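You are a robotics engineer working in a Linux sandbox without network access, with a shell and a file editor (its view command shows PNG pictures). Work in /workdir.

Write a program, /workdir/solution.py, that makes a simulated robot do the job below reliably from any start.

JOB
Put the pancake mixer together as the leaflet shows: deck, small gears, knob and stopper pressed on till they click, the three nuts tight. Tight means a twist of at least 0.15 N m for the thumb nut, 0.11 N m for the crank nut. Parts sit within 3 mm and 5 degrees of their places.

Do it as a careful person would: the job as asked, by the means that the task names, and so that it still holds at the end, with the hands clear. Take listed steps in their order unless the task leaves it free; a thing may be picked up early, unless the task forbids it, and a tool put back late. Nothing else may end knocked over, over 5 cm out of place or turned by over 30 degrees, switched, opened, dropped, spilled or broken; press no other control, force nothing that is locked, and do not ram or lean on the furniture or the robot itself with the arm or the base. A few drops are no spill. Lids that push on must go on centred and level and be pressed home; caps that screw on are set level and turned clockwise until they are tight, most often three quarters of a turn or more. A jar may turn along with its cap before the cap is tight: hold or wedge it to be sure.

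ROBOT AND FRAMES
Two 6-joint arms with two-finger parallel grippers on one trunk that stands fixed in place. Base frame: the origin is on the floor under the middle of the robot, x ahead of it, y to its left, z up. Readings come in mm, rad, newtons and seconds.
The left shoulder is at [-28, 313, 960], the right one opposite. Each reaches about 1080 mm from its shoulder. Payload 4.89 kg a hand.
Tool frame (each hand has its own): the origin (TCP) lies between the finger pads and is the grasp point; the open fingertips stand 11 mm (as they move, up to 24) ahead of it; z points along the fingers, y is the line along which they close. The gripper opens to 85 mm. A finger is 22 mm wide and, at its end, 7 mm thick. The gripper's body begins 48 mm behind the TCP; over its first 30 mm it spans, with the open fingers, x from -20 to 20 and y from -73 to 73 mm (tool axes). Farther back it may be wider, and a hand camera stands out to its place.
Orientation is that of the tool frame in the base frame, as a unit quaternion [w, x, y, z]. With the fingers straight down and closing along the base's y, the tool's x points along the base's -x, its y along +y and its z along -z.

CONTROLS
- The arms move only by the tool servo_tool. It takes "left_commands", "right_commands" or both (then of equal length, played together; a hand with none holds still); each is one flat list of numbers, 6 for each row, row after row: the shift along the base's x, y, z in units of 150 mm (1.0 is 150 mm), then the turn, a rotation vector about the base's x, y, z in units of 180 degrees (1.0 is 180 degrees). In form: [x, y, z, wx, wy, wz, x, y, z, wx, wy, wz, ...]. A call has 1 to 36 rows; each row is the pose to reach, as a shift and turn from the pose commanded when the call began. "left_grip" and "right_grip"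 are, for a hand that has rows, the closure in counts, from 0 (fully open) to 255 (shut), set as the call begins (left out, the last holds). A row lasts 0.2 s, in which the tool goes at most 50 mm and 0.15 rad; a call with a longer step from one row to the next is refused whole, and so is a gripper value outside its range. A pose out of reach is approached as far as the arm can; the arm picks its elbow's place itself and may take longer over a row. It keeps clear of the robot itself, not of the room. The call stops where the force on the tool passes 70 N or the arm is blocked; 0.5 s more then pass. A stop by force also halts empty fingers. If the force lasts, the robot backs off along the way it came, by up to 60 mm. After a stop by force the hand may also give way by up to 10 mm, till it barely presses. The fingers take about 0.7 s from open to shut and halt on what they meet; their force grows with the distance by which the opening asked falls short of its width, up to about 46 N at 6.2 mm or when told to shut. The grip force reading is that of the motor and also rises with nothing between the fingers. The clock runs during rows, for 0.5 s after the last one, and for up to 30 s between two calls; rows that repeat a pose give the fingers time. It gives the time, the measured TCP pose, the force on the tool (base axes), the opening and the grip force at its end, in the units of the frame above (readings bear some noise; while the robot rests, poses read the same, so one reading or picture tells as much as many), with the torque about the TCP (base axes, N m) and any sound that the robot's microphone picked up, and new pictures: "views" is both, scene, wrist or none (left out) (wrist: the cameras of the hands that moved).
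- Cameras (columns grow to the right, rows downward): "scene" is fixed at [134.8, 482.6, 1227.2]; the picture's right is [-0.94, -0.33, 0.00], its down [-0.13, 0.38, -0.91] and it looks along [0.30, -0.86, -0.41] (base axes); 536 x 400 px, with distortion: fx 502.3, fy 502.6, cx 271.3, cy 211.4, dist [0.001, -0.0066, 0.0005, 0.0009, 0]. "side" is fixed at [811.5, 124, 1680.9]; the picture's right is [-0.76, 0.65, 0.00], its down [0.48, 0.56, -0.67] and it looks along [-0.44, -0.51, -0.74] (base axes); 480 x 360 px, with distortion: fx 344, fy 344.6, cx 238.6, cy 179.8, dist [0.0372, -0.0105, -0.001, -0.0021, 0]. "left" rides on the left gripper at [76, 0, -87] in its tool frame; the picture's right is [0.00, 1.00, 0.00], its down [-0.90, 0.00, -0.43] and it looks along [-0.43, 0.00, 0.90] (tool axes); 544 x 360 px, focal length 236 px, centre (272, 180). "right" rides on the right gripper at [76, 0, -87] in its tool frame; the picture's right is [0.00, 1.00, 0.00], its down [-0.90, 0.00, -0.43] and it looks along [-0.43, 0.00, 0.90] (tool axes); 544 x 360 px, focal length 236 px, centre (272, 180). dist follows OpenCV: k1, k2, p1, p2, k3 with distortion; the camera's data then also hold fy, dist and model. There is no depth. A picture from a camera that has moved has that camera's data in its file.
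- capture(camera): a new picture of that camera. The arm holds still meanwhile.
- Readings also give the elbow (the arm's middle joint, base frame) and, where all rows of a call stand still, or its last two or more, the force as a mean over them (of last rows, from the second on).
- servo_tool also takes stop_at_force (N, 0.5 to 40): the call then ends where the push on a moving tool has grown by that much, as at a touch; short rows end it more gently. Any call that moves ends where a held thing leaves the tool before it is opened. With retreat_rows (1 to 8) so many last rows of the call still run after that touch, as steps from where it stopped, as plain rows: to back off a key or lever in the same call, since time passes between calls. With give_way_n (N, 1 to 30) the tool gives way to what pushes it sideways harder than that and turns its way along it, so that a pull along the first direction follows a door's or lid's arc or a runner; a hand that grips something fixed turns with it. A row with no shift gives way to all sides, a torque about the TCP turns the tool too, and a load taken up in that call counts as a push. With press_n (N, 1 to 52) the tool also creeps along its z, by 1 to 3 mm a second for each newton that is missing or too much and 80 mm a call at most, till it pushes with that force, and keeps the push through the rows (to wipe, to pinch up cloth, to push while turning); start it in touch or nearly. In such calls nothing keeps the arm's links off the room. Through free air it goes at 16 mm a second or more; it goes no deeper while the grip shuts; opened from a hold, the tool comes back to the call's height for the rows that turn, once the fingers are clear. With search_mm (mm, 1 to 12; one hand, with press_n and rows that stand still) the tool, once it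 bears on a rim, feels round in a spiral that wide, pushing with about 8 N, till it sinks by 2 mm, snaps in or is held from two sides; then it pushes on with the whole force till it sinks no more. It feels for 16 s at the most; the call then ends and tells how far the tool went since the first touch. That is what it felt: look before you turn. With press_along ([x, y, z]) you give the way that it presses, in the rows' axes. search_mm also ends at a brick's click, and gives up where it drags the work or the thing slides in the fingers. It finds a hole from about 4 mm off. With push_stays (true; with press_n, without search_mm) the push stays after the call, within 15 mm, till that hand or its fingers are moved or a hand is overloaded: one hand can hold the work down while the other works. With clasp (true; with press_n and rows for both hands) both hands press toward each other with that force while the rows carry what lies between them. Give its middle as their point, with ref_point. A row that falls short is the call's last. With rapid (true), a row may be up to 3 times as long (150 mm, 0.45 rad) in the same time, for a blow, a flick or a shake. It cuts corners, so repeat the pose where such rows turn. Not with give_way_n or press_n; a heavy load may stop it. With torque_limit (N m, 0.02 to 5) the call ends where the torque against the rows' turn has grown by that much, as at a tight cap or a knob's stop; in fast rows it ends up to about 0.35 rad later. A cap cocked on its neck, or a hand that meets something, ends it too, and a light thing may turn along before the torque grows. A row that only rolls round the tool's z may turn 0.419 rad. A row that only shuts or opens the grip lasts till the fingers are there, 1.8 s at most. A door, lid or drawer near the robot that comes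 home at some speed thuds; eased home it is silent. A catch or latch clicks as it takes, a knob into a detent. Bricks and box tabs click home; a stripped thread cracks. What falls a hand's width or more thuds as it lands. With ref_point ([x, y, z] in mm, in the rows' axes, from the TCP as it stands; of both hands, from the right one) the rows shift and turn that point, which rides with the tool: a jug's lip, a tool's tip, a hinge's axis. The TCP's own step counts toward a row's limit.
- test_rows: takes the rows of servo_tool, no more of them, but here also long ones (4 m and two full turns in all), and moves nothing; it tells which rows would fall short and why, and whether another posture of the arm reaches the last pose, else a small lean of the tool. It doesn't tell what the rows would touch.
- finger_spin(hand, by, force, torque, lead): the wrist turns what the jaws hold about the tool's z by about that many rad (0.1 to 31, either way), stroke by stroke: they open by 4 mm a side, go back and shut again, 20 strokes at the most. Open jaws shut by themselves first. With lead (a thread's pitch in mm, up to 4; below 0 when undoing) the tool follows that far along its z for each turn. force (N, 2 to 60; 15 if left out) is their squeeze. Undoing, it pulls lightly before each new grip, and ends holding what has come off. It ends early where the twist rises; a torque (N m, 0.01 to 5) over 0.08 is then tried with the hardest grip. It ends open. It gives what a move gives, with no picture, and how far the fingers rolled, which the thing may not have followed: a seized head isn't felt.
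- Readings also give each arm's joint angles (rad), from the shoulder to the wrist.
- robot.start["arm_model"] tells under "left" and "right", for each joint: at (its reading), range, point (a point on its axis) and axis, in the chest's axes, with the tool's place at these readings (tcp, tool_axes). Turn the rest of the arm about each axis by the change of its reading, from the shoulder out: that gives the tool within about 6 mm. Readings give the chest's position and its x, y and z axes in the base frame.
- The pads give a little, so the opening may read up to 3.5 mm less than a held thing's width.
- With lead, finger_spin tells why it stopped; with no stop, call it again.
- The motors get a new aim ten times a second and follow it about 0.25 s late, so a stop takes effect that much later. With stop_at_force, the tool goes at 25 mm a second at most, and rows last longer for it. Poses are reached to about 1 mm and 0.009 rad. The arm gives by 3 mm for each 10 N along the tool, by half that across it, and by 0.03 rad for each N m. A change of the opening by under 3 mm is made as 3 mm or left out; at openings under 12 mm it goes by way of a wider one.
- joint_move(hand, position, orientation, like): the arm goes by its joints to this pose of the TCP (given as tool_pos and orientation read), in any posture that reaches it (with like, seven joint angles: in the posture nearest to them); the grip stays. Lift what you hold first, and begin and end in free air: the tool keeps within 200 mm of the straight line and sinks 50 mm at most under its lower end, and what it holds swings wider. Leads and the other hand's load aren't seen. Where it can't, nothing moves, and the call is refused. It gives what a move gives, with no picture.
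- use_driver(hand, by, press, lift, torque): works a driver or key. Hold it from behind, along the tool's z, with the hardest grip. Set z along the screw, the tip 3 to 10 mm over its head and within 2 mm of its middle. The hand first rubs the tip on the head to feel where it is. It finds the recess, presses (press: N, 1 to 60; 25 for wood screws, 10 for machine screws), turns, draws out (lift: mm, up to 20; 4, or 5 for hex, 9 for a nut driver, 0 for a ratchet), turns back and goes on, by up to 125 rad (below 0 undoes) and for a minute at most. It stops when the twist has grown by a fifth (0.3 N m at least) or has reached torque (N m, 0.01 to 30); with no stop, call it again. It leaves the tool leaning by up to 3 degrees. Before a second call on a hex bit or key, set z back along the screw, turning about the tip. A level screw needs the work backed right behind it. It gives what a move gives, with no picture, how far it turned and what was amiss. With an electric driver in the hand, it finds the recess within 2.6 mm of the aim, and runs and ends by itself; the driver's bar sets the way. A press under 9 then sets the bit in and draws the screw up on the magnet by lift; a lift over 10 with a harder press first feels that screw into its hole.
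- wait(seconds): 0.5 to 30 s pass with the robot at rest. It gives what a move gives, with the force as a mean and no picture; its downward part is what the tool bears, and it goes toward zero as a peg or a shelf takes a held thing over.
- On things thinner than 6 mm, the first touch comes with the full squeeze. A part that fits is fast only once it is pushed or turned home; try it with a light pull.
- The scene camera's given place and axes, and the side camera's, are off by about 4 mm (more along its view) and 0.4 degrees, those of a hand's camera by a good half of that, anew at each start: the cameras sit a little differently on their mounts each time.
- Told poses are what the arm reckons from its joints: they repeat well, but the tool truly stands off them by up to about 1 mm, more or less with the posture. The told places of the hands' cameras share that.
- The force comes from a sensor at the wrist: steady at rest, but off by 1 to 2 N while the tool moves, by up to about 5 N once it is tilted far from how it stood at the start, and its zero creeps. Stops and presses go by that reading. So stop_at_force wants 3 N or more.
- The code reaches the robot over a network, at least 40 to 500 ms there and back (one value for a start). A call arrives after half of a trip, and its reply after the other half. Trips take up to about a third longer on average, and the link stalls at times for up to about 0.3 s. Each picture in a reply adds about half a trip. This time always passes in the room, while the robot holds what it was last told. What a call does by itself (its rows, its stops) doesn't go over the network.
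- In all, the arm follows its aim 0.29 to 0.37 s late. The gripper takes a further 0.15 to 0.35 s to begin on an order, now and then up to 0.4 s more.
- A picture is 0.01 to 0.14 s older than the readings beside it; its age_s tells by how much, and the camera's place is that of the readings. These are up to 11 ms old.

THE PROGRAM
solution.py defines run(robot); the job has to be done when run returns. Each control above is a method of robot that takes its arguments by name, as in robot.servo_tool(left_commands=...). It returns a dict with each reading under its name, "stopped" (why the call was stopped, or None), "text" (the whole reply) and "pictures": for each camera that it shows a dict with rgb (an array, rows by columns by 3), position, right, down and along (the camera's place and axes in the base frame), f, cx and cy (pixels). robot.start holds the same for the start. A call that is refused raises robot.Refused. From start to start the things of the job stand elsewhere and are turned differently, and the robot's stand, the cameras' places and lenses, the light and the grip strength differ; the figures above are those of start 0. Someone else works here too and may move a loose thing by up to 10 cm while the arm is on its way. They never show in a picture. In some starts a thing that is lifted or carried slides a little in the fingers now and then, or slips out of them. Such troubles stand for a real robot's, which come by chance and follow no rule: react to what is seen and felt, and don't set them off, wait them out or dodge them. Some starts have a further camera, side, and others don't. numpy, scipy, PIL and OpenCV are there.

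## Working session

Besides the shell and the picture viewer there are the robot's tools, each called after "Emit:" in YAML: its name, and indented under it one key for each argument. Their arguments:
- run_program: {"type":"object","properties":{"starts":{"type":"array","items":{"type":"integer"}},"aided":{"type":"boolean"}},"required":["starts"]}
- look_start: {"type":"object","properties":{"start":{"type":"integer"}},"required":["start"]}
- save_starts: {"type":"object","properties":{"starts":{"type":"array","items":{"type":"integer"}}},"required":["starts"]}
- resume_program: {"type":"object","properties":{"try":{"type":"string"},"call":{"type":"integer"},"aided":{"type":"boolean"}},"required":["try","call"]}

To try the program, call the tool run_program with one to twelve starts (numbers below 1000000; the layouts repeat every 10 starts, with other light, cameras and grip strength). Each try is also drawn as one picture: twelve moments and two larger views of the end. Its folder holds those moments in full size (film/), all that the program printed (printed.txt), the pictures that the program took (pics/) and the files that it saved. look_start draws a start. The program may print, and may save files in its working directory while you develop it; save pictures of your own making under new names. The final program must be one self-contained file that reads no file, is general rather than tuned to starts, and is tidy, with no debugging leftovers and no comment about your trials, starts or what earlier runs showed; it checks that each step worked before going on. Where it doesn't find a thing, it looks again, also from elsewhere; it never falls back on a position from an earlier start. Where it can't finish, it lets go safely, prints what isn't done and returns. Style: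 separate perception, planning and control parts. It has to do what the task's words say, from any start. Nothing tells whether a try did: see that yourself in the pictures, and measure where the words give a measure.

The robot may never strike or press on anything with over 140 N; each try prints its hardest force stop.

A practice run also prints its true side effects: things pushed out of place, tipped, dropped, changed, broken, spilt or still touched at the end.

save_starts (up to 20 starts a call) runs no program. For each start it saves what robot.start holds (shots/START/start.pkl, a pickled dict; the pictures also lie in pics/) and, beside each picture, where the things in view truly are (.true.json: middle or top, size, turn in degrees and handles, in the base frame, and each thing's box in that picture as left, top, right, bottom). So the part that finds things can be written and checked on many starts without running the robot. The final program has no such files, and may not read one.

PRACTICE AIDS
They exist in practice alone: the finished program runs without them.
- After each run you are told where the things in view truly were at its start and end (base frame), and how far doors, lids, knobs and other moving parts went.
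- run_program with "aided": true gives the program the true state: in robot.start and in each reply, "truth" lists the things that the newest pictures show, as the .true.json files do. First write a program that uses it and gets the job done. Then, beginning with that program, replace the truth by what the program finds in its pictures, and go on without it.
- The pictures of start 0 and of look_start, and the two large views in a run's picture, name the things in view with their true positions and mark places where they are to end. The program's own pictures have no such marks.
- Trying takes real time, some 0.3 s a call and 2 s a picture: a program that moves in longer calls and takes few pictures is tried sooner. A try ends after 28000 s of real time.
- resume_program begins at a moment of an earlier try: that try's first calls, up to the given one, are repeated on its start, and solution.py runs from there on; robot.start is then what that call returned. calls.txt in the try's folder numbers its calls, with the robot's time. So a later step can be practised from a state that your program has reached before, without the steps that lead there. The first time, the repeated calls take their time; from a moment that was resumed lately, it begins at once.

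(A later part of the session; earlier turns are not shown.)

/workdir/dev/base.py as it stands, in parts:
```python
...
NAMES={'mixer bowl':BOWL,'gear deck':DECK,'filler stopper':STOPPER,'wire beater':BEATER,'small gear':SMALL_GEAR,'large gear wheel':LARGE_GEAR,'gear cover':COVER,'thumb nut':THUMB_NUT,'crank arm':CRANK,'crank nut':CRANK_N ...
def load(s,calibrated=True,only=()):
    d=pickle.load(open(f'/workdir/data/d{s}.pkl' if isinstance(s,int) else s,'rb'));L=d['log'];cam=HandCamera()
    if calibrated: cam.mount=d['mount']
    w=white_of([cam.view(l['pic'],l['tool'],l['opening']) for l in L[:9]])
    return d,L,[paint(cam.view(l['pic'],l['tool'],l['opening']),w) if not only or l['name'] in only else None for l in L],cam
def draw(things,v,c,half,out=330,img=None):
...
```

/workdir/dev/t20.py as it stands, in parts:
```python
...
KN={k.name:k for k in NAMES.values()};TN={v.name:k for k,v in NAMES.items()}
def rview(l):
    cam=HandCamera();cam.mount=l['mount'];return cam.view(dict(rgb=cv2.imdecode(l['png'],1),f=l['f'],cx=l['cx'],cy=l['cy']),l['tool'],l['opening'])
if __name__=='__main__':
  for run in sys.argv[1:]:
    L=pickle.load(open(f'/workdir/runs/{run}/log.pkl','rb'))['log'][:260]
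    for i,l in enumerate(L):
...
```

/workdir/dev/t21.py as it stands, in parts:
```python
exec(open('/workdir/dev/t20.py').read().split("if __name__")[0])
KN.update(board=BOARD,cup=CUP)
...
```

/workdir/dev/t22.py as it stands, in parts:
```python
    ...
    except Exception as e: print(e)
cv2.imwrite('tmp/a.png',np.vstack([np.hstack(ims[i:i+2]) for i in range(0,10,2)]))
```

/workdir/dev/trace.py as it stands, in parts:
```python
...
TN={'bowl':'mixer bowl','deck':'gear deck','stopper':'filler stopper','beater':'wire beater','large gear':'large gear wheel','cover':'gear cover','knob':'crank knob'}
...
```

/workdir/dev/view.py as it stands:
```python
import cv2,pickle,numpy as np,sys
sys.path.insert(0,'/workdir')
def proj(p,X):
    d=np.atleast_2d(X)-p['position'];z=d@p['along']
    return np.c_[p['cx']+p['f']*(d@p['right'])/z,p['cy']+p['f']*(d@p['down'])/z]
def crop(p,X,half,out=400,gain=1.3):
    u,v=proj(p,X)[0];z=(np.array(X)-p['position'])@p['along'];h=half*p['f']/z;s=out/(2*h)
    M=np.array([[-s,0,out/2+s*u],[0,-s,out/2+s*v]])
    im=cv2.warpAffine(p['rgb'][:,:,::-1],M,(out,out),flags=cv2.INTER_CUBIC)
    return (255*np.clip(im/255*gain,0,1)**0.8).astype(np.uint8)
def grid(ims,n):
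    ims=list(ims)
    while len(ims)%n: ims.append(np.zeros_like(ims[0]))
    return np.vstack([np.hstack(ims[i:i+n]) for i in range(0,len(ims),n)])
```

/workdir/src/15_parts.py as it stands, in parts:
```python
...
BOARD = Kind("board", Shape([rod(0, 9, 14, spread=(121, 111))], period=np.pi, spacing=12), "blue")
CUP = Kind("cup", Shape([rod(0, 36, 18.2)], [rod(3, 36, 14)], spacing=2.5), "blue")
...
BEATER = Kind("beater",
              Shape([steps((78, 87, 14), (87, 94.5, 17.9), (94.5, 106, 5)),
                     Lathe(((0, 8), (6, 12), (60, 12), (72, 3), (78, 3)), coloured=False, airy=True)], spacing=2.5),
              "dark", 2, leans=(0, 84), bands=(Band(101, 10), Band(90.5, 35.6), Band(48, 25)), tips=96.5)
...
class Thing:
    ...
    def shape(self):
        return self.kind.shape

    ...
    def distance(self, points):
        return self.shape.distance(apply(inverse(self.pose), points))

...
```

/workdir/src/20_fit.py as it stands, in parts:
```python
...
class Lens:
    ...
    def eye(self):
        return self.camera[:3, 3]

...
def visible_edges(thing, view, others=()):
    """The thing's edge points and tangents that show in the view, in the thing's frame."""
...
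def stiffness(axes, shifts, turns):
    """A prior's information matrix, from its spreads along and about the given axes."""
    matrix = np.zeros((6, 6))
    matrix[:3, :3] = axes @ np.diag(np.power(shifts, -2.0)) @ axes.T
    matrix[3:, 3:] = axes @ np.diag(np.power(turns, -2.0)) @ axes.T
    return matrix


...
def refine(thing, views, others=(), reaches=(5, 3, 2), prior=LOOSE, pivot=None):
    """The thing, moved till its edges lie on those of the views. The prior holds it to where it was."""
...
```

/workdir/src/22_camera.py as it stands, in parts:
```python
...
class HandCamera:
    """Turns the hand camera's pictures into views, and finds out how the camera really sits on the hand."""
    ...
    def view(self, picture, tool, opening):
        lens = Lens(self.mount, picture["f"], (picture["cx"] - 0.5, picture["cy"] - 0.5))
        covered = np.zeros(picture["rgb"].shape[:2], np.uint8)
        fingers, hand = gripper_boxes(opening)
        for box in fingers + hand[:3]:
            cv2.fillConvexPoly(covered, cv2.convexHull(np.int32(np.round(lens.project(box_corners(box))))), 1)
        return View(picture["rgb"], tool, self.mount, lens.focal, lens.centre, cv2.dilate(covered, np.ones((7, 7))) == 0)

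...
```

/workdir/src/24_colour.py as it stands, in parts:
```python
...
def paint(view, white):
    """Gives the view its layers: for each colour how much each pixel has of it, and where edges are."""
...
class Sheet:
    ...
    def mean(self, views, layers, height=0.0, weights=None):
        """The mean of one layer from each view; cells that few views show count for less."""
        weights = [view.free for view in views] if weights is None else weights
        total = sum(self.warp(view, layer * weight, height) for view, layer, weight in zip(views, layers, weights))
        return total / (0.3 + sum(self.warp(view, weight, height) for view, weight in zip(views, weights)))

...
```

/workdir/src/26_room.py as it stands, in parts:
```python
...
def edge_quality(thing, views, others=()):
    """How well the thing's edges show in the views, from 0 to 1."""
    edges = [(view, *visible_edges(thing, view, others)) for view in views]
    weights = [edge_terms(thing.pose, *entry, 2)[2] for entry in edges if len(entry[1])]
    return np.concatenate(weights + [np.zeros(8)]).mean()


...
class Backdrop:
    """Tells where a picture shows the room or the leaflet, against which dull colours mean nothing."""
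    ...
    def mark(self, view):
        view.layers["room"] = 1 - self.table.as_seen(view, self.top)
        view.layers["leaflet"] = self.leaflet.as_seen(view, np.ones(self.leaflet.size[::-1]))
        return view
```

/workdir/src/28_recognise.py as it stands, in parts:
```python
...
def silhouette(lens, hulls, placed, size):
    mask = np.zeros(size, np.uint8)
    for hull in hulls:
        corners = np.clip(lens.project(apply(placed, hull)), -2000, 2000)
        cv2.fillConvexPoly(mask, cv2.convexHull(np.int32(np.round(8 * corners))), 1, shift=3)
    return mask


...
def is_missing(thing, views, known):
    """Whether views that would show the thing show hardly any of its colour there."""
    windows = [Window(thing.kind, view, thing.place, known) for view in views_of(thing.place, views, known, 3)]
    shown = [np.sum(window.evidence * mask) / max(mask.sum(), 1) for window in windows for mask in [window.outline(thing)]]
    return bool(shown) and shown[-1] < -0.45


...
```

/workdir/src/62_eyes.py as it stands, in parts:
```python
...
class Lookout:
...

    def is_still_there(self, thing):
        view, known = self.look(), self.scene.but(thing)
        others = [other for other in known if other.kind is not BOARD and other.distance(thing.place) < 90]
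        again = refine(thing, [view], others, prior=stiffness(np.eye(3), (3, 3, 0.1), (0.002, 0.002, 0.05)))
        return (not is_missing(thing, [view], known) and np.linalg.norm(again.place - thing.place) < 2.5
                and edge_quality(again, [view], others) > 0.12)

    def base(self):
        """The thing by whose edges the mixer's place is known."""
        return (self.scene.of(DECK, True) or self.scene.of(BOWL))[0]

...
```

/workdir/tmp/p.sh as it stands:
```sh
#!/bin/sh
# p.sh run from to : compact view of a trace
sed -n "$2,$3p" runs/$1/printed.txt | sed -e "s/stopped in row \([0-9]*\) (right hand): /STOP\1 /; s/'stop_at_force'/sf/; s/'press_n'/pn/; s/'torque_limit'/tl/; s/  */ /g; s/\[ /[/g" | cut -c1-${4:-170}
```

```bash
cd /workdir; cat src/44_grasp.py src/12_gripper.py; cat dev/ed.py
```

```text
# ======================================================================================
# Planning: grasps
# ======================================================================================

APPROACH, LIFT = 45.0, 42.0


@dataclass
class Load:
    """A part between the pads. `held` is its pose in the tool frame, `tracing` how it looked when it was taken."""
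    kind: Kind
    band: Band
    held: np.ndarray
    cost: float = 0.0
    tracing: Tracing = None

    def at(self, tool):
        return Thing(self.kind, tool @ self.held)

    @property
    def pinched(self):
        return np.array([*self.band.at, self.band.height])

    @property
    def slack(self):
        """How far it can slide along the fingers before it leaves them."""
        return min(fingertip(self.band.width) - apply(self.held, self.kind.shape.skin)[:, 2].min(), 38)

    def centre_on(self, held):
        """Takes over a pose in the tool frame, squared up as the closing pads square it up."""
        axis = held[:3, 2]
        rotation = swing(axis, axis * (1, 0, 1)) @ held[:3, :3]
        if self.band.across is not None:
            line = rotation @ heading(self.band.across)
            rotation = swing(line, EY * np.sign(line[1])) @ rotation
        self.held = pose(apply(held, self.pinched) * (1, 0, 1) - rotation @ self.pinched, rotation)


def grasp(kind, band, bearing, pitch, offset, depth):
    """The pads close along the bearing and reach past the band by depth; the tool is pitched off the part's axis."""
    closing = heading(bearing)
    direction = turn(closing * pitch) @ -EZ
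    sideways = np.cross(closing, direction)
    origin = np.array([*band.at, band.height]) - offset * sideways - (fingertip(band.width) - depth) * direction
    cost = 0.5 * abs(np.sin(pitch / 2)) + 0.03 * abs(offset) + 0.12 * max(0, 7 - depth) + 0.25 * kind.bands.index(band)
    return Load(kind, band, inverse(pose(origin, np.column_stack([sideways, closing, direction]))), cost)


def bearings_of(band):
    return rad(np.arange(0, 360, 15)) if band.across is None else (band.across, band.across + np.pi)


@functools.lru_cache(maxsize=None)
def fitting_grasps(kind):
    """The grasps along the part's axis, with which it is fitted."""
    band = kind.bands[0]
    return [grasp(kind, band, bearing, 0.0, 0.0, band.height - kind.tips) for bearing in bearings_of(band)]


@functools.lru_cache(maxsize=None)
def all_grasps(kind):
    """The grasps, pitched ones too, in which the hand touches the part with its pads alone."""
    def leaves_room(load):
        points = np.vstack(gripper_points(round(load.band.width + 7)))
        return kind.shape.distance(apply(inverse(load.held), points)).min() > 0.8

    found = []
    for band, pitch, offset, depth in itertools.product(kind.bands, rad(np.arange(-165, 181, 15)), (0, -4, 4, -7, 7),
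                                                        (3, 4.5, 7, 10, 14)):
        if leaves_room(grasp(kind, band, bearings_of(band)[0], pitch, offset, depth)):
            loads = [grasp(kind, band, bearing, pitch, offset, depth) for bearing in bearings_of(band)]
            found += [load for load in loads if kind.shape.period < 1 or leaves_room(load)]
    return found


@dataclass
class Transfer:
    """How a part is to be held, how far the fingers open for it, and the pose that it is brought to."""
    load: Load
    opening: float
    goal: np.ndarray


class GraspPlanner:
    """Finds a way to hold a part that suits both where it lies and where it is to go."""
    STEEPEST = rad(62)

    def __init__(self, planner):
        self.planner, self.scene, self.kinematics = planner, planner.scene, planner.kinematics

    def crowding(self, tool, width, opening, skip):
        """A cost for closing or opening the fingers here and for drawing them back; infinite if they would touch."""
        back = tool @ pose((0, 0, -APPROACH))
        if min(self.planner.body_room(place, opening, skip) for place in (tool, back)) < 0:
            return np.inf
        points = np.vstack([apply(tool, gripper_points(round(width))[0])]
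                           + [apply(tool @ pose((0, 0, -z)), gripper_points(round(opening))[0]) for z in (0, 20, APPROACH)])
        shares = [gap / (2.5 if thing.kind is BOARD else 8) for thing, gap in self.scene.gaps(points, skip, 8)]
        shares += [(points[:, 2].min() - TABLE) / 2.5, self.scene.leaflet_distance(points).min() / 12]
        shares = np.minimum(shares, 1)
        return np.inf if shares.min() < 0.1 else 2 * np.sum((1 - shares) ** 2)

    def posture_costs(self, tools, tips):
        """A cost for each pose; infinite if it is out of reach or the corners of the fingertips are in the table."""
        steepness = angle(tools[..., :3, 2], -EZ)
        corners = tips @ np.swapaxes(tools[..., :3, :3], -1, -2) + tools[..., None, :3, 3]
        above = np.min([corners[..., 2] - TABLE] + [board.distance(corners) for board in self.scene.of(BOARD)], axis=(0, -1))
        reachable = self.kinematics.solve(tools)[0] & self.kinematics.solve(level(LIFT * EZ) @ tools)[0]
        fine = reachable & (steepness < self.STEEPEST) & (above > 0.3)
        return np.where(fine, 0.4 * steepness ** 2 + 0.02 * self.kinematics.roll(tools) ** 2, np.inf)

    def transfer(self, thing, loads, goals, start=None):
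        """The best of the grasps with the best of the goals, or None. Without goals the part stays where it is."""
        start = thing.pose if start is None else start
        tipped = thing.shape.period < 1 and tilt_of(start) > rad(1)
        squared = level((0, 0, 0), np.arctan2(start[2, 1], start[2, 0]) if tipped else 0.0)
        grips = squared @ np.array([inverse(load.held) for load in loads])
        tips = np.array([tip_corners(load.band.width) for load in loads])
        costs = self.posture_costs(start @ grips, tips) + [load.cost for load in loads]
        usable = np.flatnonzero(np.isfinite(costs))
        if not len(usable):
            return None
        at_goals = np.column_stack([self.posture_costs(goal @ grips[usable], tips[usable]) for goal in goals] or [0 * usable])
        known = {}

        def crowding(tool, width, opening):
            key = (tuple(np.round(tool[:3].ravel(), 2)), width, opening)
            if key not in known:
                known[key] = self.crowding(tool, width, opening, [thing])
            return known[key]

        best, least = None, np.inf
        for row in np.argsort(costs[usable] + at_goals.min(1)):
            index, width = usable[row], loads[usable[row]].band.width
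            if costs[index] + at_goals[row].min() >= least or best and len(known) > 1500:
                break
            for opening, extra in ((min(width + 14, OPEN), 0.0), (width + 8, 0.5)):
                if costs[index] + at_goals[row].min() + extra >= least:
                    break
                cost = costs[index] + extra + crowding(start @ grips[index], width, opening)
                for column in np.argsort(at_goals[row]):
                    total = cost + at_goals[row, column]
                    if total < least and goals:
                        total += crowding(goals[column] @ grips[index], width, width + 8)
                    if total < least:
                        load = replace(loads[index], held=inverse(grips[index]))
                        best, least = Transfer(load, opening, goals[column] if goals else start), total
        return best

    def pushing_pose(self, thing):
        """Where the shut fingertips bear on the top of a part; the deck is pushed on its post."""
        place = apply(thing.pose, (0, 0, thing.shape.height + fingertip(0)))
        tools = [self.kinematics.tool(place, -EZ, roll) for roll in np.arange(-2.4, 2.5, 0.3)]
        return min(tools, key=lambda tool: self.crowding(tool, 0, 0, [thing]) + self.posture_costs(tool, tip_corners(0)))

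    def resting_places(self, thing, rotations):
        """Poses in these orientations, just above the freest spot that the boards have within easy reach."""
        shape, spots = thing.shape, []
        others = [other for other in self.scene.but(thing) if other.kind is not BOARD]
        size = np.linalg.norm(((shape.skin - shape.middle) @ rotations[0].T)[:, :2], axis=1).max()
        span = np.linspace(-1, 1, 13)
        for board in self.scene.of(BOARD):
            points = apply(board.pose, grid(*(span * (half - min(size + 15, 70)) for half in (135, 125)), [9]))
            free = np.min([other.distance(points + up * EZ) for other in others for up in (5, 90)], axis=0)
            reach = np.linalg.norm((points - self.kinematics.base)[:, :2], axis=1)
            merit = (np.minimum(free - size, 70) - 0.05 * np.linalg.norm(points - thing.place, axis=1)
                     - 0.3 * np.maximum(np.abs(reach - 600) - 150, 0))
            spots.append((merit.max(), *points[merit.argmax(), :2]))
        goals = [pose((*(max(spots)[1:] - (rotation @ shape.middle)[:2]), BOARD_TOP + 3 - (shape.skin @ rotation[2]).min()),
                      rotation) for rotation in rotations]
        return [goal for goal in goals if min(other.distance(apply(goal, shape.skin)).min() for other in others) > 3]

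    def standing_places(self, thing):
        return self.resting_places(thing, [turn(EZ * yaw) for yaw in rad(np.arange(0, 360, 15))])

    def lying_places(self, thing):
        """Poses in which the part lies with its top towards the robot, from where the hand can come at it."""
        axis = thing.pose[:3, 2]
        flat = axis if abs(axis[2]) < 0.3 else unit(axis * (1, 1, 0) + 0.01 * EX)
        lying = swing(axis, flat) @ thing.pose[:3, :3]
        homeward = yaw_of(self.scene.row) - np.pi / 2 - np.arctan2(flat[1], flat[0])
        return self.resting_places(thing, [turn(EZ * (homeward + yaw)) @ lying for yaw in rad(np.arange(-45, 46, 15))])


OPEN = 85.0


def box_corners(box):
    return grid(*box)


def box_points(box, spacing):
    """Points all over the faces of a box, given by its ranges in x, y and z."""
    points = grid(*(np.linspace(low, high, 2 + int((high - low) / spacing)) for low, high in box))
    return points[np.isclose(points[:, :, None], np.array(box, float)).any((1, 2))]


def fingertip(opening):
    """How far the fingertips stand ahead of the TCP; the fingers swing on links."""
    link = 57.15
    return 24 - link + np.sqrt(link ** 2 - (opening / 2 - 5.8) ** 2)


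def gripper_boxes(opening):
    """Boxes that cover the fingers and boxes that cover the rest of the hand, in the tool frame."""
    half, tip = opening / 2, fingertip(opening)
    wide = max(half + 32, 62)
    finger = [((-11, 11), (half, half + 7), (tip - 37.5, tip)),
              ((-7.5, 7.5), (half + 7, half + 13), (tip - 30, tip - 5.5)),
              ((-13.5, 13.5), (half + 7, half + 20), (tip - 40, tip - 30)),
              ((-20, 20), (half + 1, half + 32), (tip - 58, tip - 38))]
    hand = [((-20, 20), (-wide, wide), (-80, -48)), ((-20, 20), (half + 1, wide), (-48, max(tip - 52, -47))),
            ((-20, 20), (-wide, -half - 1), (-48, max(tip - 52, -47))), ((-38, 38), (-55, 55), (-155, -80)),
            ((-60, -36), (-18, 18), (-114, -70)), ((38, 100), (-22, 22), (-120, -80))]
    return finger + [(x, (-y[1], -y[0]), z) for x, y, z in finger], hand


@functools.lru_cache(maxsize=None)
def gripper_points(opening):
    fingers, hand = gripper_boxes(opening)
    return np.vstack([box_points(b, 4 if i % 4 < 2 else 8) for i, b in enumerate(fingers)]), np.vstack([box_points(b, 14) for b in hand])


@functools.lru_cache(maxsize=None)
def tip_corners(opening):
    return grid((-11, 11), (-opening / 2 - 7, opening / 2 + 7), [fingertip(opening)])
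def sub(f,a,b,n=1):
    f='/workdir/'+f;s=open(f).read(); assert a in s,(f,a); open(f,'w').write(s.replace(a,b) if n==0 else s.replace(a,b,n))
def between(f,a,b,new):
    """replaces from a up to (not including) b; b None = end of file"""
    f='/workdir/'+f;s=open(f).read(); i=s.index(a); j=len(s) if b is None else s.index(b,i+len(a)); open(f,'w').write(s[:i]+new+s[j:])
```

```bash
cd /workdir; cat > dev/t23.py <<'E'
exec(open('/workdir/dev/t20.py').read().split("if __name__")[0])
def rlog(run):
    d=pickle.load(open(f'/workdir/runs/{run}/log.pkl','rb'));L=d['log']
    vs=[paint(rview(l),d['white']) for l in L[:9]];bd=Backdrop(vs,d['row'],d['leaflet'])
    return d,L,lambda l:bd.mark(paint(rview(l),d['white']))
KN.update({'board':BOARD,'cup':CUP})
def things_of(l): return [Thing(KN[n],p,f) for n,p,f in l['things']]
if __name__=='__main__':
    d,L,mk=rlog('018_start30');ims=[]
    for l in L:
        if l['name']=='is_still_there' and l['n'] in(124,125,147,156):
            v=mk(l);T=things_of(l);t=min([t for t in T if t.kind is BEATER],key=lambda t:np.linalg.norm(t.place-l['tool'][:3,3]));known=[o for o in T if o is not t]
            others=[o for o in known if o.kind is not BOARD and o.distance(t.place)<90]
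            again=refine(t,[v],others,prior=stiffness(np.eye(3),(3,3,.1),(.002,.002,.05)))
            print(l['n'],is_missing(t,[v],known),again.place-t.place,edge_quality(again,[v],others),edge_quality(t,[v],others),len(visible_edges(t,v)[0]))
            ims+=[draw([t],v,t.place,70),draw([again],v,t.place,70)]
    cv2.imwrite('tmp/a.png',np.hstack(ims[:4]))
E
OMP_NUM_THREADS=1 python3 dev/t23.py
```

```text
124 False [ 0.01 -0.03 -0.02] 0.5473742171688767 0.5577265787294197 199
147 True [1.85 0.94 0.  ] 0.581005152751694 0.3820482079644646 86
156 True [2.03 0.4  0.01] 0.5832166157304948 0.34564301803389924 85
```

View /workdir/tmp/a.png

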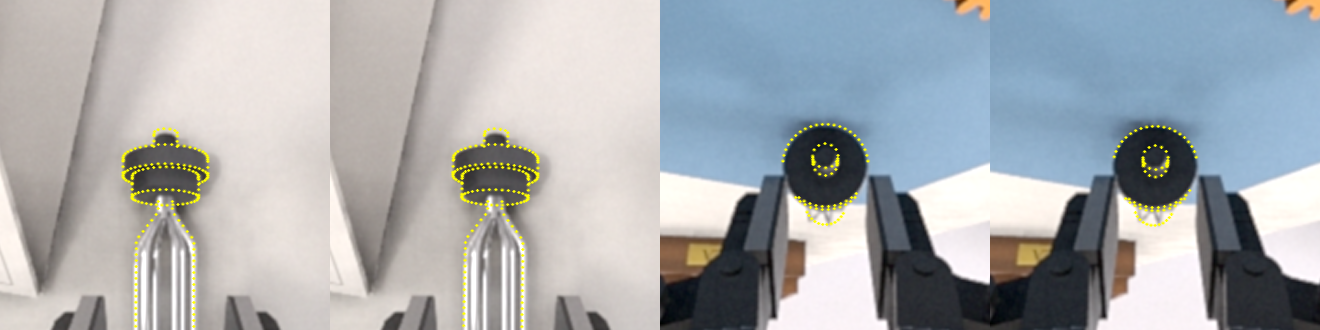

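```bash
cd /workdir; cat > tmp/x.py <<'E'
exec(open('/workdir/dev/t23.py').read().split("if __name__")[0])
d,L,mk=rlog('018_start30')
l=[l for l in L if l['n']==147][0];v=mk(l);T=things_of(l);t=min([t for t in T if t.kind is BEATER],key=lambda t:np.linalg.norm(t.place-l['tool'][:3,3]))
m=silhouette(v,t.shape.tinted,t.pose,v.free.shape)>0
print(d['white'],np.median(v.image[m],0),{k:round(float(x[m].mean()),2) for k,x in v.layers.items()})
rgb=np.median(v.image[m],0)/d['white']+.025;print(rgb,np.log(rgb[0]/rgb[2]))
E
OMP_NUM_THREADS=1 python3 tmp/x.py; sed -n 1,100p src/00_head.py | grep -n "^def \|^class \|^import\|^from"; cat src/40_kin.py | sed -n 1,90p
```

```text
6:import contextlib
7:import functools
8:import itertools
9:from dataclasses import dataclass, replace
11:import cv2
12:import numpy as np
13:from scipy import ndimage
14:from scipy.spatial.transform import Rotation
24:class Trouble(Exception):
28:class Lost(Trouble):
32:def unit(v):
37:def turn(vector):
41:def turn_between(a, b):
46:def swing(a, b):
54:def angle(a, b):
58:def wrap(a, period=2 * np.pi):
62:def heading(a):
66:def pose(position=(0, 0, 0), rotation=None):
74:def level(position, yaw=0.0):
78:def shifted(matrix, shift):
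82:def inverse(matrix):
86:def apply(matrix, points):
90:def yaw_of(matrix):
94:def tilt_of(matrix):
98:def grid(*axes):

# ======================================================================================
# Planning: reach, clearance and routes
# ======================================================================================


class Kinematics:
    """Closed-form model of the right arm with its elbow up, measured from the robot's arm model."""

    def __init__(self, start):
        model = start["arm_model"]["right"]
        point = np.array(model["point"]) + start["chest position"]
        axis = np.array(model["axis"])
        tcp = np.array(model["tcp"]) + start["chest position"]

        def across(v, direction):
            return np.linalg.norm(v - (v @ direction) * direction)

        self.base = point[0]
        self.upper = across(point[3] - point[1], axis[1])
        self.fore = across(point[4] - point[3], axis[1])
        self.side = abs((point[5] - point[0]) @ axis[1])
        self.wrist = abs((point[6] - point[5]) @ axis[5])
        self.hand = abs((tcp - point[5]) @ axis[6])
        self.elbow_range = (model["range"][3][0] + 0.25, model["range"][3][1] - 0.12)
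        self.roll_limit = model["range"][6][1] - 0.08

    def _frame(self, position, direction):
        """The wrist's middle, the arm's forward and sideways directions, and the tool's x at zero roll."""
        centre = position - self.hand * direction
        offset = centre - self.base
        reach = np.maximum(np.hypot(offset[..., 0], offset[..., 1]), self.side + 1)
        pan = np.arctan2(offset[..., 1], offset[..., 0]) - np.arcsin(self.side / reach)
        forward = np.stack([np.cos(pan), np.sin(pan), 0 * pan], -1)
        sideways = np.cross(EZ, forward)
        return centre, forward, sideways, unit(np.cross(sideways, direction))

    def roll(self, tools):
        """The angle of the last joint."""
        direction = tools[..., :3, 2]
        neutral = self._frame(tools[..., :3, 3], direction)[3]
        x = tools[..., :3, 0]
        return np.arctan2(np.sum(np.cross(neutral, x) * direction, -1), np.sum(neutral * x, -1))

    def tool(self, position, direction, roll):
        """The tool pose with its z along direction and the last joint at roll."""
        direction = unit(direction)
        x = turn(direction * roll) @ self._frame(np.asarray(position, float), direction)[3]
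        return pose(position, np.column_stack([x, np.cross(direction, x), direction]))

    def solve(self, tools):
        """Whether each pose is within reach, and the middles of the balls that cover the arm's links."""
        position, direction = tools[..., :3, 3], tools[..., :3, 2]
        centre, forward, sideways, neutral = self._frame(position, direction)
        wrist = centre + self.wrist * neutral
        out, up = np.sum((wrist - self.base) * forward, -1), wrist[..., 2] - self.base[2]
        cosine = (out ** 2 + up ** 2 - self.upper ** 2 - self.fore ** 2) / (2 * self.upper * self.fore)
        bend = np.arccos(np.clip(cosine, -1, 1))
        lift = np.arctan2(up, out) + np.arctan2(self.fore * np.sin(bend), self.upper + self.fore * np.cos(bend))
        elbow = self.base + self.upper * (np.cos(lift)[..., None] * forward + np.sin(lift)[..., None] * EZ)
        knuckle = wrist - self.side * sideways
        reachable = ((bend > self.elbow_range[0]) & (bend < self.elbow_range[1]) & (out > 0)
                     & (np.abs(self.roll(tools)) < self.roll_limit)
                     & (np.abs(np.sum(sideways * direction, -1)) < 0.9))
        links = [(elbow + self.side * sideways, elbow, 2), (elbow, knuckle, 7), (knuckle - 20 * sideways, wrist, 3),
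                 (wrist + 15 * neutral, centre, 2), (centre - 15 * direction, centre + 90 * direction, 3)]
        return reachable, np.stack([a + t * (b - a) for a, b, n in links for t in np.linspace(0, 1, n)], -2)

    def path(self, start, end):
        """Poses from start to end, one servo row apart, along which the last joint stays in its range."""
        ends = np.array([start, end])
        rolls, offsets = self.roll(ends), ends[:, :3, 3] - self.base
        bearings = np.arctan2(offsets[:, 1], offsets[:, 0])
        radii = np.hypot(offsets[:, 0], offsets[:, 1])

        def at(t):
            arc = self.base + np.interp(t, (0, 1), radii) * heading(np.interp(t, (0, 1), bearings))
            position = (1 - t) * start[:3, 3] + t * end[:3, 3]
            if abs(bearings[1] - bearings[0]) > 0.5:
                position[:2] = arc[:2]
            return self.tool(position, (1 - t) * start[:3, 2] + t * end[:3, 2], np.interp(t, (0, 1), rolls))

        probe = [at(t) for t in np.linspace(0, 1, 9)]
        pace = max(max(np.linalg.norm(b[:3, 3] - a[:3, 3]) / 42, np.linalg.norm(turn_between(a, b)) / 0.13)
                   for a, b in zip(probe, probe[1:]))
        count = max(1, int(np.ceil(8 * pace)))
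        return [at(t) for t in np.arange(1, count + 1) / count]
Traceback (most recent call last):
  File "/workdir/tmp/x.py", line 1, in <module>
    exec(open('/workdir/dev/t23.py').read().split("if __name__")[0])
    ~~~~^^^^^^^^^^^^^^^^^^^^^^^^^^^^^^^^^^^^^^^^^^^^^^^^^^^^^^^^^^^^
  File "<string>", line 1
    exec(open('/workdir/dev/t20.py').read().split("
                                                  ^
SyntaxError: unterminated string literal (detected at line 1)
```

```bash
cd /workdir; cat > dev/rl.py <<'E'
exec(open('/workdir/dev/base.py').read())
KN={k.name:k for k in NAMES.values()};TN={v.name:k for k,v in NAMES.items()};KN.update({'board':BOARD,'cup':CUP})
def rview(l):
    cam=HandCamera();cam.mount=l['mount'];return cam.view(dict(rgb=cv2.imdecode(l['png'],1),f=l['f'],cx=l['cx'],cy=l['cy']),l['tool'],l['opening'])
def rlog(run):
    d=pickle.load(open(f'/workdir/runs/{run}/log.pkl','rb'));L=d['log']
    vs=[paint(rview(l),d['white']) for l in L[:9]];bd=Backdrop(vs,d['row'],d['leaflet'])
    return d,L,lambda l:bd.mark(paint(rview(l),d['white']))
def things_of(l): return [Thing(KN[n],p.copy(),f) for n,p,f in l['things']]
E
sed -i "1s/.*/exec(open('\/workdir\/dev\/rl.py').read())/" tmp/x.py; OMP_NUM_THREADS=1 python3 tmp/x.py
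```

```text
[208.53 200.06 191.31] [13.49 16.   19.77] {'blue': 0.67, 'red': 0.0, 'green': 0.0, 'orange': 0.0, 'tan': 0.0, 'cream': 0.0, 'dark': 0.23, 'pale': 0.03, 'white': 0.0, 'edges': 0.65, 'room': 0.0, 'leaflet': 0.0}
[0.09 0.1  0.13] -0.35796002
```

```bash
cd /workdir; python3 - <<'E'
import re,glob
T=[];F=[]
for f in glob.glob('runs/01[678]*/printed.txt'):
    for l in open(f):
        m=re.search(r'inspect (True|False) (.*?) \[.*tilt (\S+) .*true (\S+) (\S+) (\S+) tilt (\d+).*merits \[(.*)\]',l)
        if m:
            e=sum(float(m[i])**2 for i in(4,5,6))**.5;ms=[float(x) for x in m[8].split()]
            (T if e<5 else F).append((max(ms) if ms else 0,m[1],m[2],m[7],round(e),f[5:16]))
print(len(T),sorted(T)[:22]);print(sorted(F)[::-1][:14])
E
grep -h "^Trying" runs/018*/printed.txt | sort | uniq -c | sort -rn; grep -h -B1 "^Trying" runs/018_start{38,47,33}/printed.txt | grep -v knob | cut -c1-200 | head -40
```

```text
136 [(-100.0, 'False', 'thumb nut', '0', 1, '016_start31'), (-16.5, 'False', 'thumb nut', '0', 1, '016_start31'), (-14.6, 'False', 'thumb nut', '0', 1, '016_start31'), (-14.4, 'False', 'thumb nut', '0', 1, '016_start31'), (-12.6, 'False', 'thumb nut', '0', 1, '016_start31'), (7.4, 'False', 'knob', '46', 4, '018_start31'), (15.5, 'False', 'knob', '79', 3, '018_start47'), (21.1, 'False', 'knob', '79', 3, '018_start47'), (50.9, 'False', 'knob', '0', 2, '018_start34'), (60.3, 'True', 'crank nut', '35', 1, '018_start47'), (63.6, 'True', 'beater', '86', 1, '018_start30'), (63.7, 'True', 'beater', '86', 1, '018_start30'), (64.3, 'True', 'beater', '86', 1, '018_start30'), (65.3, 'True', 'beater', '86', 1, '018_start30'), (65.6, 'True', 'beater', '86', 1, '018_start30'), (65.7, 'True', 'beater', '86', 1, '018_start30'), (65.9, 'True', 'beater', '86',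 2, '018_start30'), (67.2, 'True', 'beater', '86', 1, '018_start30'), (68.2, 'True', 'beater', '86', 1, '018_start30'), (71.3, 'True', 'crank nut', '30', 0, '018_start31'), (77.0, 'True', 'beater', '86', 2, '018_start33'), (81.3, 'True', 'beater', '0', 1, '018_start47')]
[(54.9, 'True', 'knob', '0', 458, '018_start34'), (51.3, 'True', 'knob', '0', 461, '018_start34'), (50.1, 'True', 'knob', '79', 1131, '018_start38'), (49.3, 'True', 'knob', '0', 459, '018_start34'), (45.9, 'True', 'knob', '79', 1131, '018_start38'), (45.5, 'False', 'knob', '79', 396, '018_start33'), (45.1, 'True', 'knob', '79', 1131, '018_start38'), (45.1, 'False', 'knob', '0', 546, '018_start34'), (44.1, 'True', 'knob', '79', 1129, '018_start38'), (44.1, 'True', 'knob', '0', 463, '018_start34'), (43.7, 'True', 'knob', '0', 468, '018_start34'), (42.3, 'True', 'knob', '0', 465, '018_start34'), (42.2, 'True', 'knob', '79', 1126, '018_start38'), (41.7, 'True', 'knob', '0', 488, '018_start34')]
     11 Trying again: there is no room to take hold of the knob.
      9 Trying again: the beater is no longer where it was seen.
      8 Trying again: no knob was found.
      2 Trying again: the knob is no longer where it was seen.
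      2 Trying again: the fingers met something beside the knob.
      1 Trying again: the mixer was not found.
      1 Trying again: the crank arm has slipped out of the fingers.
      1 Trying again: the beater has slipped out of the fingers.
--
[2009 #936]     take {'stop_at_force': 6} [816.   -9.3 792.9] roll 0.30 F [3.8 1.  0.7] tq -0.090 op 40.9 stopped in row 7 (right hand): the for 
--
--
--
--
--
--
--
[ 400 #161]     carry {} [ 520.4 -569.2 1078.9] roll 0.13 F [ 0.3 -0.1  0.5] tq 0.000 op 0.0 stopped in row 11 (right hand): the he 
Trying again: the beater has slipped out of the fingers.
--
[1180 #505]   assembly True 4 moved [-2.3, 1.3] -16.2 q 0.43  true -1.0 +1.1 -0.0 tilt 0 yaw -85
Trying again: the mixer was not found.
--
--
[2217 #1004] on seat True crank arm [ 453.8 -475.7  899.2] tilt 15.9 yaw 0.6 | true -1.8 -6.3 +2.8 tilt 2 yaw -14 q 0.27 in deck [ 4.7  1.5 47.5] 85.1
--
[2337 #1052] on seat True crank arm [ 454.  -475.7  899.2] tilt 15.8 yaw 0.8 | true -2.0 -6.3 +2.8 tilt 2 yaw -14 q 0.26 in deck [ 4.7  1.6 47.8] 85.3
--
--
--
```

```bash
cd /workdir; for s in 38 47 33; do echo == $s; grep -n "assembly" runs/018_start$s/printed.txt | awk '{l=$0; if (match(l,/moved \[[^]]*\] [-0-9.]*/)) {s=substr(l,RSTART,RLENGTH); gsub(/[][,]/," ",s); split(s,a," "); if (a[2]*a[2]+a[3]*a[3]>4 || a[4]*a[4]>4 || l ~ /False/) print l}}' | cut -c1-140; done; n=$(grep -n "mixer was not found" runs/018_start47/printed.txt | cut -d: -f1); tmp/p.sh 018_start47 $((n-24)) $((n+8)) 140
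```

```text
== 38
3:[ 148 #56]   assembly True 3 moved [0.7, -0.2] -9.0 q 0.41  true +0.1 -0.7 -0.5 tilt 0 yaw 97
181:[ 936 #433]   assembly True 3 moved [-2.8, -6.6] 4.6 q 0.44  true -0.3 -0.2 -0.0 tilt 0 yaw 115
253:[1078 #525]   assembly True 3 moved [-3.6, -6.3] 3.3 q 0.46  true +0.3 +0.1 -0.0 tilt 0 yaw 118
272:[1182 #579]   assembly True 3 moved [-2.0, 2.3] -0.7 q 0.55  true +0.3 -1.2 -0.0 tilt 0 yaw 118
299:[1360 #665]   assembly True 3 moved [3.3, 0.1] -3.2 q 0.49  true +0.8 -1.0 -0.0 tilt 0 yaw 115
346:[1697 #816]   assembly True 3 moved [0.1, -0.5] 2.8 q 0.61  true +0.5 -0.3 -0.0 tilt 0 yaw 118
367:[1794 #860]   assembly True 3 moved [-6.4, -9.0] -10.3 q 0.53  true +0.1 -0.8 -0.0 tilt 0 yaw 107
== 47
3:[ 151 #56]   assembly True 3 moved [-0.3, -1.7] -9.0 q 0.35  true -0.4 +0.3 -0.5 tilt 0 yaw 132
187:[1068 #469]   assembly False 3 moved [0.0, 0.0] 0.0 q 0.10  true +13.2 -15.9 -0.0 tilt 0 yaw -85
188:[1090 #477]   assembly False 4 moved [0.0, 0.0] 0.0 q 0.11  true +23.4 +7.4 -0.0 tilt 0 yaw -85
189:[1114 #483]   assembly False 3 moved [0.0, 0.0] 0.0 q 0.09  true +23.4 +7.4 -0.0 tilt 0 yaw -85
190:[1136 #491]   assembly False 4 moved [0.0, 0.0] 0.0 q 0.07  true +32.1 +10.8 -0.0 tilt 0 yaw -85
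191:[1157 #497]   assembly False 3 moved [0.0, 0.0] 0.0 q 0.10  true +32.1 +10.8 -0.0 tilt 0 yaw -85
192:[1180 #505]   assembly True 4 moved [-2.3, 1.3] -16.2 q 0.43  true -1.0 +1.1 -0.0 tilt 0 yaw -85
232:[1429 #625]   assembly True 3 moved [-1.0, 3.6] -3.4 q 0.52  true -0.4 -0.1 -0.0 tilt 0 yaw -90
272:[1730 #757]   assembly True 3 moved [-0.5, -0.1] 5.9 q 0.55  true -0.1 +0.7 -0.0 tilt 0 yaw -84
== 33
3:[ 142 #56]   assembly True 3 moved [-2.0, 3.1] 6.0 q 0.41  true +0.1 -0.1 -0.5 tilt 0 yaw -2
[1026 #443] screw {pn: 10} [437.3 -534.7 905.6] roll 2.22 F [0.2 2.8 10.3] tq 0.030 op 23.2 
[1027 #444] screw {pn: 10} [437.2 -534.4 905.6] roll 2.35 F [0.5 3.2 8.9] tq -0.010 op 23.2 
[1029 #445] screw {pn: 10} [437.2 -533.7 905.4] roll 2.46 F [0.6 2.9 9.4] tq 0.030 op 23.2 
[1030 #446] screw {pn: 10} [437.3 -533.5 905.4] roll 2.59 F [-1.2 3.7 8.9] tq 0.030 op 23.2 
[1032 #447] screw {pn: 10} [437.2 -533.3 905.4] roll 2.71 F [-0.1 3.4 10.5] tq 0.030 op 23.2 
[1033 #448] screw {pn: 10} [436.9 -533.1 905.4] roll 2.83 F [0.9 3. 8.8] tq 0.040 op 23.2 
[1035 #449] screw {pn: 10} [437. -532.6 905.4] roll 2.94 F [-2.6 2.2 10.3] tq 0.030 op 23.2 
[1036 #450] screw {pn: 10} [437.4 -534.2 905.4] roll 3.06 F [1.7 3.1 11. ] tq 0.000 op 23.2 
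[1037 #451] screw {pn: 10} [437. -534.7 905.4] roll 3.06 F [2.6 3.5 10.3] tq -0.010 op 23.2 
[1038 #452] screw {pn: 10} [436.6 -536.6 905.5] roll 3.06 F [4.1 1. 9. ] tq 0.000 op 23.2 
[1039 #453] screw {pn: 10} [435.9 -537.8 905.6] roll 3.06 F [5.6 1.5 9.2] tq -0.020 op 23.2 
[1040 #454] screw {pn: 10} [435.3 -538.9 905.3] roll 3.06 F [5.3 0.5 8.4] tq 0.020 op 23.2 
[1042 #455] screw {pn: 10} [434.1 -541. 905.3] roll 3.06 F [5.7 0.8 9.3] tq 0.010 op 23.2 
[1043 #456] screw {pn: 10} [433.2 -542. 905.3] roll 3.06 F [5.8 -0.1 7.8] tq 0.000 op 23.2 
[1044 #457] screw {pn: 10} [432.1 -543. 905.4] roll 3.06 F [5.9 -0.3 8.5] tq -0.010 op 23.2 
[1045 #458] screw {pn: 10} [431.7 -543.9 905.6] roll 3.07 F [5.5 2. 8.6] tq 0.010 op 23.2 
[1046 #459] screw {pn: 10} [430.8 -544.8 905.3] roll 3.06 F [6.3 -1.2 8.2] tq -0.020 op 23.2 
[1047 #460] screw {pn: 10} [429.2 -546.4 905.3] roll 3.06 F [6.8 0.3 8. ] tq -0.020 op 23.2 
[1068 #469] assembly False 3 moved [0.0, 0.0] 0.0 q 0.10 true +13.2 -15.9 -0.0 tilt 0 yaw -85
[1090 #477] assembly False 4 moved [0.0, 0.0] 0.0 q 0.11 true +23.4 +7.4 -0.0 tilt 0 yaw -85
[1114 #483] assembly False 3 moved [0.0, 0.0] 0.0 q 0.09 true +23.4 +7.4 -0.0 tilt 0 yaw -85
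[1136 #491] assembly False 4 moved [0.0, 0.0] 0.0 q 0.07 true +32.1 +10.8 -0.0 tilt 0 yaw -85
[1157 #497] assembly False 3 moved [0.0, 0.0] 0.0 q 0.10 true +32.1 +10.8 -0.0 tilt 0 yaw -85
[1180 #505] assembly True 4 moved [-2.3, 1.3] -16.2 q 0.43 true -1.0 +1.1 -0.0 tilt 0 yaw -85
Trying again: the mixer was not found.
[1180 #505] ADVANCE thumb nut (resume call 506)
[1180 #505] take thumb nut band 0 pitch 0 off 0 depth 5.5 open 38 goal [432.6 -548.9 875.5] tilt 0
[1196 #510] take {} [432.5 -548.9 904.3] roll -0.50 F [1.2 3.1 0.7] tq 0.000 op 23.9 
[1200 #513] lower_into {sf: 5.0} [432.5 -548.9 904.3] roll -0.50 F [0.7 0.5 1.3] tq 0.000 op 23.9 STOP3 the for 
[1200 #513] at [-0.1 0.1 0.3]
[1200 #513] lowered [-0.1 0.1 0.3]
[1206 #517] regrip {} [432.5 -548.9 904.3] roll -2.80 F [0.4 0.3 1.3] tq 0.020 op 23.9 
[1210 #519] screw {tl: 0.07, pn: 4} [432.2 -548.8 903.8] roll 0.04 F [0.3 -0.7 1.7] tq -0.070 op 23.9 STOP9 the tor 
```

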